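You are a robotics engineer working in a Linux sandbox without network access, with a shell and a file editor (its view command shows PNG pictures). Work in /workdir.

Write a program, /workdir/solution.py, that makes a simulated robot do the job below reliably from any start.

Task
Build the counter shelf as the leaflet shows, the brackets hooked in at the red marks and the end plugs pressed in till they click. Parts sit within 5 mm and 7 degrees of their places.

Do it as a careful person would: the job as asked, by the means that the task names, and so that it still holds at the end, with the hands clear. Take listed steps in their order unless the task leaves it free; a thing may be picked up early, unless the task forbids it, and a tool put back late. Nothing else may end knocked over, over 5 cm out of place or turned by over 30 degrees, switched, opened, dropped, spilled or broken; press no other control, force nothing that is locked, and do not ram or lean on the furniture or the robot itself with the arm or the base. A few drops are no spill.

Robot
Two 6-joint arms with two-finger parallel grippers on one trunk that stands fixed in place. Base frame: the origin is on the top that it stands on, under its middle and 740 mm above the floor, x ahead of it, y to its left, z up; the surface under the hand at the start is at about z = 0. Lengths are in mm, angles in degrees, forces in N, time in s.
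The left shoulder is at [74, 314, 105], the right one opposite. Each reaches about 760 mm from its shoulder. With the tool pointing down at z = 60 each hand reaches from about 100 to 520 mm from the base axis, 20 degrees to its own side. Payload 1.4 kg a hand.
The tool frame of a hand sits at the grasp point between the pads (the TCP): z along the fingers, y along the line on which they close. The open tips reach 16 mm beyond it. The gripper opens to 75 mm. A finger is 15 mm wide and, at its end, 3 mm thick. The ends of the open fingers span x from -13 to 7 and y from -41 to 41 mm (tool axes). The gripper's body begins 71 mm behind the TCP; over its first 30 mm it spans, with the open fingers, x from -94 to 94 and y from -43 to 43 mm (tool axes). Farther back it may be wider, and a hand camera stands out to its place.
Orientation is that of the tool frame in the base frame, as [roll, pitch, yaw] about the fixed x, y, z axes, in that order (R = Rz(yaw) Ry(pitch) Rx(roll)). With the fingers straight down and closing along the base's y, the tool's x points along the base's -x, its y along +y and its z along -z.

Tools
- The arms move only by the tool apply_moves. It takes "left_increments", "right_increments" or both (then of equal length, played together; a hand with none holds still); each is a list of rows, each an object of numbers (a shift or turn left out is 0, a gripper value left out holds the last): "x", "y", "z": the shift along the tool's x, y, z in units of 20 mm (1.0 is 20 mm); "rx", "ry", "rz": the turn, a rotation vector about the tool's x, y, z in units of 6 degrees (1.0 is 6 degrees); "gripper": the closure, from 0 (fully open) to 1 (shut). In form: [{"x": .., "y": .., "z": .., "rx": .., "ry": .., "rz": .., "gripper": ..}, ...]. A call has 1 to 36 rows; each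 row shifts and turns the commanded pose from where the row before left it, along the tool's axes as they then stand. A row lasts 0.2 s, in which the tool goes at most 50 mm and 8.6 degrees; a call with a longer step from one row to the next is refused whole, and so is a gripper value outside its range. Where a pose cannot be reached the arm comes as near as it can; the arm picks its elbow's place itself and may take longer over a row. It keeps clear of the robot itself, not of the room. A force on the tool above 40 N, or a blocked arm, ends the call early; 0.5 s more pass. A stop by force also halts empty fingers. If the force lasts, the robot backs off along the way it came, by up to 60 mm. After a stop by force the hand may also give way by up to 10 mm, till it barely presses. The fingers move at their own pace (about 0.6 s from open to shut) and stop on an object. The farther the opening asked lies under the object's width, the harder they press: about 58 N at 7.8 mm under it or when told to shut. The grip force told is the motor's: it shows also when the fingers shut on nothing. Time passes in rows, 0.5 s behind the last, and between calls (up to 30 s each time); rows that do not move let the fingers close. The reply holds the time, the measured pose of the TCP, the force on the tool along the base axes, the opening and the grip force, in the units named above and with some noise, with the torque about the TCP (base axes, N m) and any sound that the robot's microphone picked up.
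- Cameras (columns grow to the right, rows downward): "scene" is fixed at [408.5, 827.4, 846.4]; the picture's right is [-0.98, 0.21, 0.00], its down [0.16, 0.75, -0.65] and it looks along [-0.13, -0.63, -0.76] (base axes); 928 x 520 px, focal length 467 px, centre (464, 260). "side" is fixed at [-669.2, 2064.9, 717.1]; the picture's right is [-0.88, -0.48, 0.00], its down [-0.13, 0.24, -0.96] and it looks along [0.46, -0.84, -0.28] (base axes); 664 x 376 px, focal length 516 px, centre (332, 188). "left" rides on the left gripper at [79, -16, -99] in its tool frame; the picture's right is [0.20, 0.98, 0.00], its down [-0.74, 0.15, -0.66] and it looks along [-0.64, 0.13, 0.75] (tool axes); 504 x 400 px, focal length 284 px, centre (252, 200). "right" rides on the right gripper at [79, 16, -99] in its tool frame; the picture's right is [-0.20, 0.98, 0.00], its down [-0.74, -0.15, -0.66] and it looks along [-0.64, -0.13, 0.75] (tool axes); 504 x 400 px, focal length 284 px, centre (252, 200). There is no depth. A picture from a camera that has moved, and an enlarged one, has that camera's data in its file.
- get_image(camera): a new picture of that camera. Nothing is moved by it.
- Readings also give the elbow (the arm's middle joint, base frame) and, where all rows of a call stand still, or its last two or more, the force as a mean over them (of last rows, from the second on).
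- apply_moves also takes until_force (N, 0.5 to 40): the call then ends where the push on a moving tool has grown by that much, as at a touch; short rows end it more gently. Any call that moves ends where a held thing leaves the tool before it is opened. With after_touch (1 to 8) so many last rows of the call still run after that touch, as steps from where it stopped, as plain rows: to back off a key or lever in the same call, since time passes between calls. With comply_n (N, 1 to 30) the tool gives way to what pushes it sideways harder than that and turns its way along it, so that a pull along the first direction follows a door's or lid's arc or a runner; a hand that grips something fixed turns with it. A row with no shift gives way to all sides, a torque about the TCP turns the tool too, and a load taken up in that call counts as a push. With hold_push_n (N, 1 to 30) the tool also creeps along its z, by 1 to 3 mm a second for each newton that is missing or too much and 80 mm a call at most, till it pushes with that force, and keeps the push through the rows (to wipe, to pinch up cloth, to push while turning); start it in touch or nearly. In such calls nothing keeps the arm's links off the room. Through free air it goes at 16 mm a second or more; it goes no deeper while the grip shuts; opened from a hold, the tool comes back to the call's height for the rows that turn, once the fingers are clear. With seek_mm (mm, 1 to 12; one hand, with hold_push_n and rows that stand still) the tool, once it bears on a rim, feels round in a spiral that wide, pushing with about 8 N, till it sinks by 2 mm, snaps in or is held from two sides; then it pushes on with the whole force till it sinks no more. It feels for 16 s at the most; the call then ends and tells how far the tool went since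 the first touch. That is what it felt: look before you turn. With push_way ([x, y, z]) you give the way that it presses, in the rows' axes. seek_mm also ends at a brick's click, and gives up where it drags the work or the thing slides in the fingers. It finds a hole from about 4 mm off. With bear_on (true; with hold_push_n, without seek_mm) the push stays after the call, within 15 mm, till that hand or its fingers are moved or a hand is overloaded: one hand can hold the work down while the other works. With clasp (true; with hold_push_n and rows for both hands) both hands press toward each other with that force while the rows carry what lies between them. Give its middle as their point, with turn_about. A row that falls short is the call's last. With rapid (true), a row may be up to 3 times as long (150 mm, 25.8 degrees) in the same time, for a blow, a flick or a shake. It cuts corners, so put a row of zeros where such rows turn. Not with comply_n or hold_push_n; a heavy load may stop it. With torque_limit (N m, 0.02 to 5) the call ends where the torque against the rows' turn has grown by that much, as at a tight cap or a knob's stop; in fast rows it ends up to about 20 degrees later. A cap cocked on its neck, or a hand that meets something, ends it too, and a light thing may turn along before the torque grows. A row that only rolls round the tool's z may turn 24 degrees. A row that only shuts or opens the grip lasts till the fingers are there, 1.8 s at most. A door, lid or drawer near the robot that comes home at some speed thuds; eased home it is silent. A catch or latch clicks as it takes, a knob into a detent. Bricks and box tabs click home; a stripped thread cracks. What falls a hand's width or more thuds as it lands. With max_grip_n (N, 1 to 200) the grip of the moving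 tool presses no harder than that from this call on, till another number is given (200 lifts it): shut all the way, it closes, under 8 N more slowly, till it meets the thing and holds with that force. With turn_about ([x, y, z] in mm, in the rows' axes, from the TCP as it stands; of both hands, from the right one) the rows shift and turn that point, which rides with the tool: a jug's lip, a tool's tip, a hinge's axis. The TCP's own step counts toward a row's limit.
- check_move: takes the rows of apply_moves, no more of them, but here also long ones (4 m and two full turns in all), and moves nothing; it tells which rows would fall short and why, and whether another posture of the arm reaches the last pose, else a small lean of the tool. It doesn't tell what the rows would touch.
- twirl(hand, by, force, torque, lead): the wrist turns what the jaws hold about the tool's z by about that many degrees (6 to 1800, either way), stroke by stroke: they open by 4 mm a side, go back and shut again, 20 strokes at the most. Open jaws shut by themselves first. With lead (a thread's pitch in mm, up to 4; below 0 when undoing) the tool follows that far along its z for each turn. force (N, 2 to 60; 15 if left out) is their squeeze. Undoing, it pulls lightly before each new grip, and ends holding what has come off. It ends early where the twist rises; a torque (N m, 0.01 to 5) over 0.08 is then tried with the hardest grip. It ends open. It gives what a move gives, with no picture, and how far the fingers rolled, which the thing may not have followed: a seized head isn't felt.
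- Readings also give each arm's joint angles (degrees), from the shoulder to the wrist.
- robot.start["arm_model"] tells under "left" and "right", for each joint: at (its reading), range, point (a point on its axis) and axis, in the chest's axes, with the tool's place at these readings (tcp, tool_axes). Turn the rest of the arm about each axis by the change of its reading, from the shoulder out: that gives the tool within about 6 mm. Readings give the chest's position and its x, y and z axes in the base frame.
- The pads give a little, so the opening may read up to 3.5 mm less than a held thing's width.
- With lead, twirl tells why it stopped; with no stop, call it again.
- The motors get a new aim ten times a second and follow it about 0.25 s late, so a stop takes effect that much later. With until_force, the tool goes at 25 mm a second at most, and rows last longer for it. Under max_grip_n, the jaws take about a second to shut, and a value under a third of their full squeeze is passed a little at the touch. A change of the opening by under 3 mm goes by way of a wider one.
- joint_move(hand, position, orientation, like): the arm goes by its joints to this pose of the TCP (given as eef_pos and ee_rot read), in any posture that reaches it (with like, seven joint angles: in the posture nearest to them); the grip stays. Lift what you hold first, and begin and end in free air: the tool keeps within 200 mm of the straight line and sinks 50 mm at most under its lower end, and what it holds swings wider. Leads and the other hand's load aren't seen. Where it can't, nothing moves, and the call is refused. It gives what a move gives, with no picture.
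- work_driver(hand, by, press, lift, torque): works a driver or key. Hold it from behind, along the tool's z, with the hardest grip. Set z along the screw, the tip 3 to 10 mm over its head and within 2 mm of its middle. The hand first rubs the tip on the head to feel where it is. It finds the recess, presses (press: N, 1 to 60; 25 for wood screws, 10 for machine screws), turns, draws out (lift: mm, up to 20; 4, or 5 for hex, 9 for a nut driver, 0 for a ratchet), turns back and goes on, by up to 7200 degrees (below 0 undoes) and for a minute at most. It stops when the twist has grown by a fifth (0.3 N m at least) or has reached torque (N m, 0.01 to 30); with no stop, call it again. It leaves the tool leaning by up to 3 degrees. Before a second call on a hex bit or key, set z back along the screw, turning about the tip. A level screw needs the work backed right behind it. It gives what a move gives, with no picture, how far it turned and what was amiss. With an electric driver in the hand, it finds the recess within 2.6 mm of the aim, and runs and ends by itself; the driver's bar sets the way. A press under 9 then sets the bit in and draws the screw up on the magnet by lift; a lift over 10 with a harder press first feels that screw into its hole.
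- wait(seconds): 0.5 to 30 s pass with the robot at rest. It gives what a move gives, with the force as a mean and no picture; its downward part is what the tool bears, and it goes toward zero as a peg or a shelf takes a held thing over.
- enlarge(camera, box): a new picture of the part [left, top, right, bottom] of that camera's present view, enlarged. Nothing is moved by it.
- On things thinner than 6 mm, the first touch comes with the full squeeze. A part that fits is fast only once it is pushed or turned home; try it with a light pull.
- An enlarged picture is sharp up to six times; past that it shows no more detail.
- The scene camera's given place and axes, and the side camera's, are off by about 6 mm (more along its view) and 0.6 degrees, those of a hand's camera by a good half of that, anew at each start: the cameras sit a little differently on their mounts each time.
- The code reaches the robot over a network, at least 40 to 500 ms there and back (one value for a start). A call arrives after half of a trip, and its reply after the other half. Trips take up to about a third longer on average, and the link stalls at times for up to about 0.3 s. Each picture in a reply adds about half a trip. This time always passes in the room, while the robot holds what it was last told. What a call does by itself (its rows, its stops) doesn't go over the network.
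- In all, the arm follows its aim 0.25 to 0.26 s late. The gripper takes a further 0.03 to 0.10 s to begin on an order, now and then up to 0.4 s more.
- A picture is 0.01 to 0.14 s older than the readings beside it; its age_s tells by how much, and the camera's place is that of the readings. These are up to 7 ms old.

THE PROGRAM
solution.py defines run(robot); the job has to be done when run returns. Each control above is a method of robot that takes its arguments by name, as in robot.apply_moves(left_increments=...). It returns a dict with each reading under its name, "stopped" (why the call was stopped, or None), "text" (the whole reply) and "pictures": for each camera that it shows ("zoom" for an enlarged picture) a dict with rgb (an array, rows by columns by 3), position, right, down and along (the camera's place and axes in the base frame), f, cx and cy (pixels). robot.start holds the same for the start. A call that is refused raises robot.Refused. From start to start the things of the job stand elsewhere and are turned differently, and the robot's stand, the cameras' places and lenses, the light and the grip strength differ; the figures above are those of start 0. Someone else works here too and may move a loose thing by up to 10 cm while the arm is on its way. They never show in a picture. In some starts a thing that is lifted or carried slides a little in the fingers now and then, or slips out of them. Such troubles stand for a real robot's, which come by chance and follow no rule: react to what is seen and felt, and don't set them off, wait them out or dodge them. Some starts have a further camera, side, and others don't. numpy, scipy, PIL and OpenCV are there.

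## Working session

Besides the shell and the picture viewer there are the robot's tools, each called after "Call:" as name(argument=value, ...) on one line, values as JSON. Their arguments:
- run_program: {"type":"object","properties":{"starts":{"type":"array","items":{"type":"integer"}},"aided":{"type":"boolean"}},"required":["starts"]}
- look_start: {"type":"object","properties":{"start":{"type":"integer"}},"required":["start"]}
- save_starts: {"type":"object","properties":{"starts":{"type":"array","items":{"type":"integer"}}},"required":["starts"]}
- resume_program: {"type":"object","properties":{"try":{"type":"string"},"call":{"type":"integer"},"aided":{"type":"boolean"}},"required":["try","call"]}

Start 0 reads:
clock: 0.0
left_eef_pos: [222.2, 504.3, 119.5]
left_ee_rot: [-179.3, -1.2, -178.9]
left_ft_force: [-0.4, 0.0, 0.0]
left_torque: [0.01, -0.01, 0.0]
left_finger_gap: 75.0
left_finger_force: 0.1
left_joint angles: [-44.6, 5.3, 0.0, 100.5, 75.5, 90.3, -43.6]
left_elbow: [92.0, 330.8, 367.9]
right_eef_pos: [399.2, -292.8, 126.6]
right_ee_rot: [179.0, 0.2, 179.5]
right_ft_force: [-0.2, 0.7, -1.5]
right_torque: [-0.03, 0.01, 0.01]
right_finger_gap: 75.0
right_finger_force: 0.0
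right_joint angles: [0.6, 24.8, 0.0, 73.8, 81.1, 89.0, 1.1]
right_elbow: [191.0, -298.9, 345.0]
chest position: [0.1, 0.1, 105.2]
chest axes: [[1.0, 0.0, 0.0], [0.0, 1.0, 0.0], [0.0, 0.0, 1.0]]
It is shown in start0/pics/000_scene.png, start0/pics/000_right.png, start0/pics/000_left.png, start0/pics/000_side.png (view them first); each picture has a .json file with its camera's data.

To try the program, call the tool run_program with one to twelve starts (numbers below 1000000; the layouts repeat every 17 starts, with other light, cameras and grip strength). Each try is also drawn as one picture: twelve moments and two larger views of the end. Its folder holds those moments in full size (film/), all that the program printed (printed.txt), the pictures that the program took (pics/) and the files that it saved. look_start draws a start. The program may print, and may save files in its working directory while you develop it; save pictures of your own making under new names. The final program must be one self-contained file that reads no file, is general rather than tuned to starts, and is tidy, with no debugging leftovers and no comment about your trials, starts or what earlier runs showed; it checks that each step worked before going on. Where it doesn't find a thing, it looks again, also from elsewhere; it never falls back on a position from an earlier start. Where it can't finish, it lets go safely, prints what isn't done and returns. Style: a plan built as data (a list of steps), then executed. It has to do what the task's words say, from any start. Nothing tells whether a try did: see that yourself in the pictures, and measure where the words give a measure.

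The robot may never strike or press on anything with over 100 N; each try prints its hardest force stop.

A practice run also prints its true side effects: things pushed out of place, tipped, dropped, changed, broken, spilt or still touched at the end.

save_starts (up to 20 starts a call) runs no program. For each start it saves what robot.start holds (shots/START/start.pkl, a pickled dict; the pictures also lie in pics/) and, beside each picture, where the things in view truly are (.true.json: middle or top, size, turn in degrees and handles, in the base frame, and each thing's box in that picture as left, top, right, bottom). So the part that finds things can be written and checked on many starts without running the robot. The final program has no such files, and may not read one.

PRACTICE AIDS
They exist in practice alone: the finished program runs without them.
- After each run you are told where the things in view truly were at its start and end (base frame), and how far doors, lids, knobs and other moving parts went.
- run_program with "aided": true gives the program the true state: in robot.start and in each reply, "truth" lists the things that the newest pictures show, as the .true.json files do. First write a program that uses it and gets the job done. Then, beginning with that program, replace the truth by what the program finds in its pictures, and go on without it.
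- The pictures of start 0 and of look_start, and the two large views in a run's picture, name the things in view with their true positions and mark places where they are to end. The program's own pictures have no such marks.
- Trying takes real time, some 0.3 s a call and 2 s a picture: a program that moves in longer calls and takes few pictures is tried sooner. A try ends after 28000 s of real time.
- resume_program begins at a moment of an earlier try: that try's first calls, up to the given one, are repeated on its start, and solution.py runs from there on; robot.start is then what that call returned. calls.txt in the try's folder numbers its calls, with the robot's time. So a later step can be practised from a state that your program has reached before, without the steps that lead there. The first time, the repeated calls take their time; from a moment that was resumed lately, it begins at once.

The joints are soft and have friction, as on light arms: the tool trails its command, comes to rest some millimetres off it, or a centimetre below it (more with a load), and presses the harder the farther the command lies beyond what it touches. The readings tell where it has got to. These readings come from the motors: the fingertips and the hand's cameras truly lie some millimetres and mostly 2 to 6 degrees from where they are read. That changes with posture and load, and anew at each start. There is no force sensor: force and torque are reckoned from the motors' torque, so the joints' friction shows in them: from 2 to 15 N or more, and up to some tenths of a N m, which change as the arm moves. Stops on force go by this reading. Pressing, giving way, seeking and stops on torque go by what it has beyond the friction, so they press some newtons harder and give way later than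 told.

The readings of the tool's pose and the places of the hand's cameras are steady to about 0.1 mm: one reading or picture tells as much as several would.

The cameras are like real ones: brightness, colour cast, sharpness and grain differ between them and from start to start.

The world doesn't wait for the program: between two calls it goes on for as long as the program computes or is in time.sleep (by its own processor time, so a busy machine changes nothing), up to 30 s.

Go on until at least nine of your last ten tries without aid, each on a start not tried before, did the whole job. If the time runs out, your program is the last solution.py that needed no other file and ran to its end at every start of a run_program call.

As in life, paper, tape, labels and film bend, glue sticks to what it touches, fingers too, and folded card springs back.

```bash
cd /workdir; ls -laR . | head -60; cat start0/pics/*.json; nproc; free -g; python3 -V
```

```text
.:
total 16
drwxr-xr-x  4 agent agent 4096 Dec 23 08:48 .
drwxr-xr-x 22 root  root  4096 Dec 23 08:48 ..
drwxr-xr-x  2 agent agent 4096 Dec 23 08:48 pics
drwxr-xr-x  3 agent agent 4096 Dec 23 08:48 start0

./pics:
total 8
drwxr-xr-x 2 agent agent 4096 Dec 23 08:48 .
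drwxr-xr-x 4 agent agent 4096 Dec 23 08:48 ..

./start0:
total 12
drwxr-xr-x 3 agent agent 4096 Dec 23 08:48 .
drwxr-xr-x 4 agent agent 4096 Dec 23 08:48 ..
drwxr-xr-x 2 agent agent 4096 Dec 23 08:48 pics

./start0/pics:
total 1484
drwxr-xr-x 2 agent agent   4096 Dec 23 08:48 .
drwxr-xr-x 3 agent agent   4096 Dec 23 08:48 ..
-rw-r--r-- 1 agent agent    194 Jan  1  1970 000_left.json
-rw-r--r-- 1 agent agent 221071 Jan  1  1970 000_left.png
-rw-r--r-- 1 agent agent    196 Jan  1  1970 000_right.json
-rw-r--r-- 1 agent agent 250650 Jan  1  1970 000_right.png
-rw-r--r-- 1 agent agent    195 Jan  1  1970 000_scene.json
-rw-r--r-- 1 agent agent 645242 Jan  1  1970 000_scene.png
-rw-r--r-- 1 agent agent    198 Jan  1  1970 000_side.json
-rw-r--r-- 1 agent agent 369441 Jan  1  1970 000_side.png
{"position": [146.2, 487.3, 220.3], "right": [-0.2219, 0.975, -0.0089], "down": [0.7484, 0.1762, 0.6394], "along": [0.625, 0.1352, -0.7688], "f": 283.7, "cx": 252.0, "cy": 200.0, "age_s": 0.105}{"position": [320.7, -278.2, 226.1], "right": [0.2114, 0.9773, 0.0168], "down": [0.7343, -0.1702, 0.6571], "along": [0.645, -0.1266, -0.7536], "f": 283.7, "cx": 252.0, "cy": 200.0, "age_s": 0.116}{"position": [408.5, 827.4, 846.4], "right": [-0.9786, 0.2056, 0.0], "down": [0.1569, 0.7471, -0.6459], "along": [-0.1328, -0.6321, -0.7634], "f": 466.8, "cx": 464.0, "cy": 260.0, "age_s": 0.108}{"position": [-669.2, 2064.9, 717.1], "right": [-0.8753, -0.4836, 0.0], "down": [-0.1346, 0.2437, -0.9605], "along": [0.4644, -0.8407, -0.2784], "f": 516.5, "cx": 332.0, "cy": 188.0, "age_s": 0.124}2
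               total        used        free      shared  buff/cache   available
Mem:               3           0           3           0           0           3
Swap:              0           0           0
Python 3.13.15
```

View /workdir/start0/pics/000_scene.png

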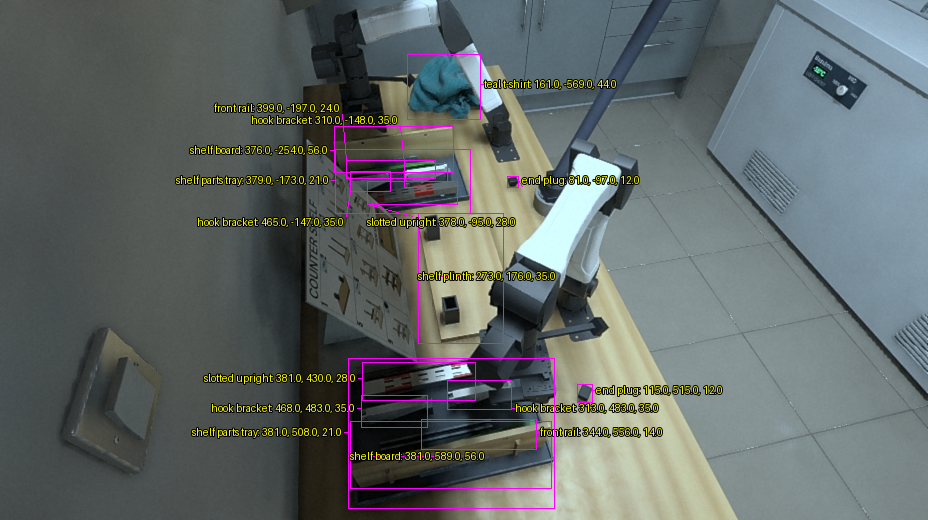

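View /workdir/start0/pics/000_right.png

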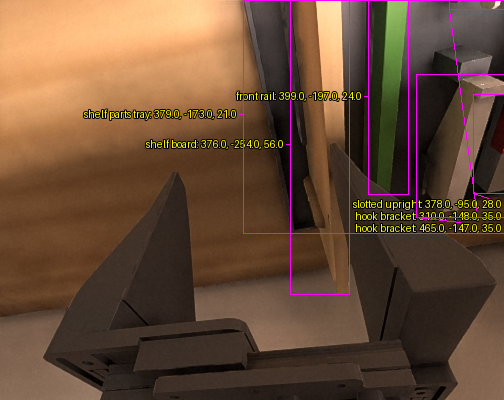

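View /workdir/start0/pics/000_left.png

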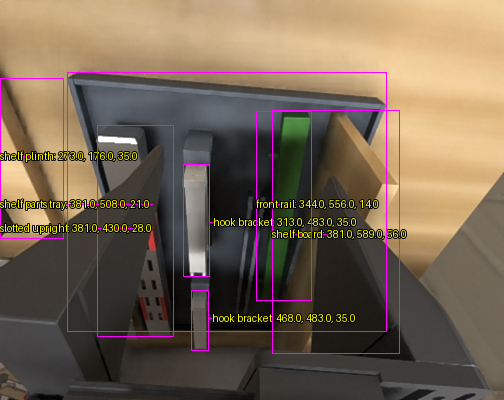

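View /workdir/start0/pics/000_side.png

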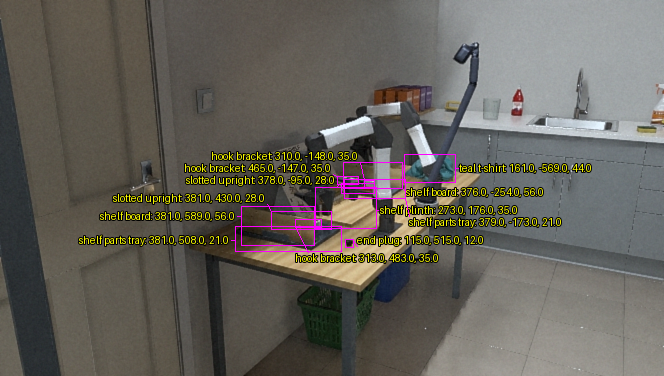

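Call:
save_starts(starts=[0,1,2,3,4,5,6,7,8,9,10,11,12,13,14,15,16])

```text
shots/0: start.pkl, pics/000_scene.true.json, pics/000_right.true.json, pics/000_left.true.json, pics/000_side.true.json
shots/1: start.pkl, pics/000_scene.true.json, pics/000_right.true.json, pics/000_left.true.json, pics/000_side.true.json
shots/2: start.pkl, pics/000_scene.true.json, pics/000_right.true.json, pics/000_left.true.json, pics/000_side.true.json
shots/3: start.pkl, pics/000_scene.true.json, pics/000_right.true.json, pics/000_left.true.json, pics/000_side.true.json
shots/4: start.pkl, pics/000_scene.true.json, pics/000_right.true.json, pics/000_left.true.json, pics/000_side.true.json
shots/5: start.pkl, pics/000_scene.true.json, pics/000_right.true.json, pics/000_left.true.json, pics/000_side.true.json
shots/6: start.pkl, pics/000_scene.true.json, pics/000_right.true.json, pics/000_left.true.json, pics/000_side.true.json
shots/7: start.pkl, pics/000_scene.true.json, pics/000_right.true.json, pics/000_left.true.json, pics/000_side.true.json
shots/8: start.pkl, pics/000_scene.true.json, pics/000_right.true.json, pics/000_left.true.json, pics/000_side.true.json
shots/9: start.pkl, pics/000_scene.true.json, pics/000_right.true.json, pics/000_left.true.json, pics/000_side.true.json
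start 10: the simulator could not run this start; take another
shots/11: start.pkl, pics/000_scene.true.json, pics/000_right.true.json, pics/000_left.true.json, pics/000_side.true.json
shots/12: start.pkl, pics/000_scene.true.json, pics/000_right.true.json, pics/000_left.true.json, pics/000_side.true.json
shots/13: start.pkl, pics/000_scene.true.json, pics/000_right.true.json, pics/000_left.true.json, pics/000_side.true.json
shots/14: start.pkl, pics/000_scene.true.json, pics/000_right.true.json, pics/000_left.true.json, pics/000_side.true.json
shots/15: start.pkl, pics/000_scene.true.json, pics/000_right.true.json, pics/000_left.true.json, pics/000_side.true.json
shots/16: start.pkl, pics/000_scene.true.json, pics/000_right.true.json, pics/000_left.true.json, pics/000_side.true.json
```

Call:
look_start(start=1)

```text
clock: 0.0
left_eef_pos: [398.9, 293.0, 118.9]
left_ee_rot: [-179.0, 0.5, -179.8]
left_ft_force: [-0.4, -0.2, -0.1]
left_torque: [0.0, -0.01, 0.02]
left_finger_gap: 75.0
left_finger_force: 0.0
left_joint angles: [0.6, 24.4, 0.0, 76.2, 78.9, 89.0, 0.9]
left_elbow: [188.7, 299.1, 345.9]
right_eef_pos: [399.1, -292.3, 122.8]
right_ee_rot: [178.9, -0.5, 179.5]
right_ft_force: [0.5, 0.2, 0.1]
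right_torque: [-0.02, 0.01, -0.01]
right_finger_gap: 75.0
right_finger_force: 0.1
right_joint angles: [0.7, 25.5, 0.0, 73.9, 81.1, 88.9, 1.2]
right_elbow: [192.9, -298.1, 343.1]
chest position: [-0.1, 0.1, 105.2]
chest axes: [[1.0, 0.0, 0.0], [0.0, 1.0, 0.0], [0.0, 0.0, 1.0]]
pictures: runs/002_start1/pics/000_scene.png, runs/002_start1/pics/000_right.png, runs/002_start1/pics/000_left.png, runs/002_start1/pics/000_side.png
```

```bash
cd /workdir; ls shots/0 shots/0/pics; cat shots/0/pics/000_scene.true.json; echo; python3 -c "
import pickle,pprint
s=pickle.load(open('shots/0/start.pkl','rb'))
for k,v in s.items():
    if k=='pictures':
        for c,p in v.items(): print(c,{a:(b if a!='rgb' else b.shape) for a,b in p.items()})
    else: print(k, ':', v)
"
```

```text
shots/0:
pics
start.pkl

shots/0/pics:
000_left.json
000_left.png
000_left.true.json
000_right.json
000_right.png
000_right.true.json
000_scene.json
000_scene.png
000_scene.true.json
000_side.json
000_side.png
000_side.true.json
{"time_s": 0.0, "things": [{"name": "shelf plinth", "centre": [273.0, 176.0, 35.0], "size": [340.0, 170.0, 69.0], "yaw": -91.0, "tilt": 0, "foot_top_z": [0.0, 69.0], "box": [418, 213, 503, 343]}, {"name": "slotted upright", "centre": [381.0, 430.0, 28.0], "size": [26.0, 20.0, 280.0], "yaw": -90.0, "tilt": 90, "foot_top_z": [18.0, 38.0], "box": [362, 362, 475, 400]}, {"name": "hook bracket", "centre": [313.0, 483.0, 35.0], "size": [14.0, 115.0, 54.0], "yaw": -90.0, "tilt": 0, "foot_top_z": [8.0, 62.0], "box": [447, 380, 511, 409]}, {"name": "hook bracket", "centre": [468.0, 483.0, 35.0], "size": [14.0, 115.0, 54.0], "yaw": -90.0, "tilt": 0, "foot_top_z": [8.0, 62.0], "box": [361, 395, 427, 427]}, {"name": "shelf board", "centre": [381.0, 589.0, 56.0], "size": [320.0, 96.0, 16.0],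 "yaw": -180.0, "tilt": 90, "foot_top_z": [8.0, 104.0], "box": [350, 421, 551, 488]}, {"name": "front rail", "centre": [344.0, 556.0, 14.0], "size": [240.0, 12.0, 28.0], "yaw": -177.0, "tilt": 90, "foot_top_z": [8.0, 20.0], "box": [421, 419, 536, 449]}, {"name": "slotted upright", "centre": [378.0, -95.0, 28.0], "size": [26.0, 20.0, 280.0], "yaw": -89.0, "tilt": 90, "foot_top_z": [18.0, 38.0], "box": [367, 181, 457, 204]}, {"name": "hook bracket", "centre": [310.0, -148.0, 35.0], "size": [14.0, 115.0, 54.0], "yaw": -89.0, "tilt": 0, "foot_top_z": [8.0, 62.0], "box": [404, 163, 447, 187]}, {"name": "hook bracket", "centre": [465.0, -147.0, 35.0], "size": [14.0, 115.0, 54.0], "yaw": -89.0, "tilt": 0, "foot_top_z": [8.0, 62.0], "box": [350, 171, 390, 191]}, {"name": "shelf board", "centre": [376.0, -254.0, 56.0], "size": [320.0, 96.0, 16.0], "yaw": 1.0, "tilt": 90, "foot_top_z": [8.0, 104.0], "box": [334, 126, 453, 172]}, {"name": "front rail", "centre": [399.0, -197.0, 24.0], "size": [240.0, 12.0, 28.0], "yaw": 1.0, "tilt": 0, "foot_top_z": [10.0, 38.0], "box": [346, 160, 435, 178]}, {"name": "end plug", "centre": [115.0, 515.0, 12.0], "size": [26.0, 20.0, 24.0], "yaw": -132.0, "tilt": 0, "foot_top_z": [0.0, 24.0], "box": [577, 384, 592, 402]}, {"name": "end plug", "centre": [81.0, -97.0, 12.0], "size": [26.0, 20.0, 24.0], "yaw": 3.0, "tilt": 0, "foot_top_z": [0.0, 24.0], "box": [507, 176, 518, 187]}, {"name": "shelf parts tray", "centre": [379.0, -173.0, 21.0], "size": [220.0, 340.0, 41.0], "yaw": -89.0, "tilt": 0, "foot_top_z": [0.0, 41.0], "box": [335, 149, 470, 213]}, {"name": "shelf parts tray", "centre": [381.0, 508.0, 21.0], "size": [220.0, 340.0, 41.0], "yaw": -90.0, "tilt": 0, "foot_top_z": [0.0, 41.0], "box": [348, 358, 554, 508]}, {"name": "teal t-shirt", "centre":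 [161.0, -569.0, 44.0], "corners": [[39.0, -559.0, 35.0], [192.0, -692.0, 8.0], [310.0, -548.0, 1.0], [169.0, -428.0, 9.0]], "top_z": 117.0, "own_corners": [[173.0, -638.0, 1.0], [169.0, -428.0, 9.0], [222.0, -515.0, 1.0], [212.0, -554.0, 1.0]], "lies_open": 0.14, "neck": [234.0, -499.0, 1.0], "box": [407, 54, 480, 119]}]}
stopped : None
text : clock: 0.0
left_eef_pos: [222.2, 504.3, 119.5]
left_ee_rot: [-179.3, -1.2, -178.9]
left_ft_force: [-0.4, 0.0, 0.0]
left_torque: [0.01, -0.01, 0.0]
left_finger_gap: 75.0
left_finger_force: 0.1
left_joint angles: [-44.6, 5.3, 0.0, 100.5, 75.5, 90.3, -43.6]
left_elbow: [92.0, 330.8, 367.9]
right_eef_pos: [399.2, -292.8, 126.6]
right_ee_rot: [179.0, 0.2, 179.5]
right_ft_force: [-0.2, 0.7, -1.5]
right_torque: [-0.03, 0.01, 0.01]
right_finger_gap: 75.0
right_finger_force: 0.0
right_joint angles: [0.6, 24.8, 0.0, 73.8, 81.1, 89.0, 1.1]
right_elbow: [191.0, -298.9, 345.0]
chest position: [0.1, 0.1, 105.2]
chest axes: [[1.0, 0.0, 0.0], [0.0, 1.0, 0.0], [0.0, 0.0, 1.0]]
clock : 0.0
left_eef_pos : [222.2, 504.3, 119.5]
left_ee_rot : [-179.3, -1.2, -178.9]
left_ft_force : [-0.4, 0.0, 0.0]
left_torque : [0.01, -0.01, 0.0]
left_finger_gap : 75.0
left_finger_force : 0.1
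left_joint angles : [-44.6, 5.3, 0.0, 100.5, 75.5, 90.3, -43.6]
left_elbow : [92.0, 330.8, 367.9]
right_eef_pos : [399.2, -292.8, 126.6]
right_ee_rot : [179.0, 0.2, 179.5]
right_ft_force : [-0.2, 0.7, -1.5]
right_torque : [-0.03, 0.01, 0.01]
right_finger_gap : 75.0
right_finger_force : 0.0
right_joint angles : [0.6, 24.8, 0.0, 73.8, 81.1, 89.0, 1.1]
right_elbow : [191.0, -298.9, 345.0]
chest position : [0.1, 0.1, 105.2]
chest axes : [[1.0, 0.0, 0.0], [0.0, 1.0, 0.0], [0.0, 0.0, 1.0]]
scene {'position': array([408.5, 827.4, 846.4]), 'right': array([-0.9786,  0.2056,  0.    ]), 'down': array([ 0.1569,  0.7471, -0.6459]), 'along': array([-0.1328, -0.6321, -0.7634]), 'f': 466.8, 'cx': 464.0, 'cy': 260.0, 'age_s': 0.108, 'rgb': (520, 928, 3)}
right {'position': array([ 320.7, -278.2,  226.1]), 'right': array([0.2114, 0.9773, 0.0168]), 'down': array([ 0.7343, -0.1702,  0.6571]), 'along': array([ 0.645 , -0.1266, -0.7536]), 'f': 283.7, 'cx': 252.0, 'cy': 200.0, 'age_s': 0.116, 'rgb': (400, 504, 3)}
left {'position': array([146.2, 487.3, 220.3]), 'right': array([-0.2219,  0.975 , -0.0089]), 'down': array([0.7484, 0.1762, 0.6394]), 'along': array([ 0.625 ,  0.1352, -0.7688]), 'f': 283.7, 'cx': 252.0, 'cy': 200.0, 'age_s': 0.105, 'rgb': (400, 504, 3)}
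side {'position': array([-669.2, 2064.9,  717.1]), 'right': array([-0.8753, -0.4836,  0.    ]), 'down': array([-0.1346,  0.2437, -0.9605]), 'along': array([ 0.4644, -0.8407, -0.2784]), 'f': 516.5, 'cx': 332.0, 'cy': 188.0, 'age_s': 0.124, 'rgb': (376, 664, 3)}
arm_model : {'left': {'at': [-44.65, 5.3, 0.0, 100.53, 75.51, 90.32, -43.55], 'range': [[-148.0, 173.0], [-88.0, 118.0], [0.0, 0.0], [2.0, 175.0], [-88.0, 88.0], [2.0, 178.0], [-118.0, 118.0]], 'point': [[60.0, 300.0, -40.9], [74.2, 314.0, 0.0], [74.2, 314.0, 0.0], [91.6, 331.2, 262.9], [270.9, 508.3, 253.8], [297.8, 534.9, 178.9], [269.0, 506.7, 144.5]], 'axis': [[0.0, 0.0, -1.0], [-0.7027, 0.7114, 0.0], [0.0, 0.0, 0.0], [-0.7027, 0.7114, 0.0], [-0.7027, 0.7114, 0.0], [0.7112, 0.7026, -0.0235], [0.0206, 0.0126, 0.9997]], 'slides': [False, False, False, False, False, False, False], 'tcp': [222.3, 504.2, 14.5], 'tool_axes': [[-0.9996, -0.0189, 0.0208], [-0.0192, 0.9997, -0.0122], [-0.0206, -0.0126, -0.9997]]}, 'right': {'at': [0.56, 24.84, 0.0, 73.83, 81.1, 89.02, 1.09], 'range': [[-148.0, 173.0], [-88.0, 118.0], [0.0, 0.0], [2.0, 175.0], [-88.0, 88.0], [2.0, 178.0], [-118.0, 118.0]], 'point': [[60.0, -300.0, -40.9], [80.0, -299.8, 0.0], [80.0, -299.8, 0.0], [190.9, -298.7, 239.6], [442.1, -296.2, 262.0], [481.9, -295.8, 188.1], [442.6, -295.6, 152.7]], 'axis': [[0.0, 0.0, 1.0], [-0.0098, 1.0, 0.0], [0.0, 0.0, 0.0], [-0.0098, 1.0, 0.0], [-0.0098, 1.0, 0.0], [-0.9999, -0.0098, -0.004], [0.0038, 0.0171, -0.9998]], 'slides': [False, False, False, False, False, False, False], 'tcp': [399.1, -293.0, 21.6], 'tool_axes': [[-1.0, 0.0091, -0.0037], [0.0091, 0.9998, 0.0172], [0.0038, 0.0171, -0.9998]]}}
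```

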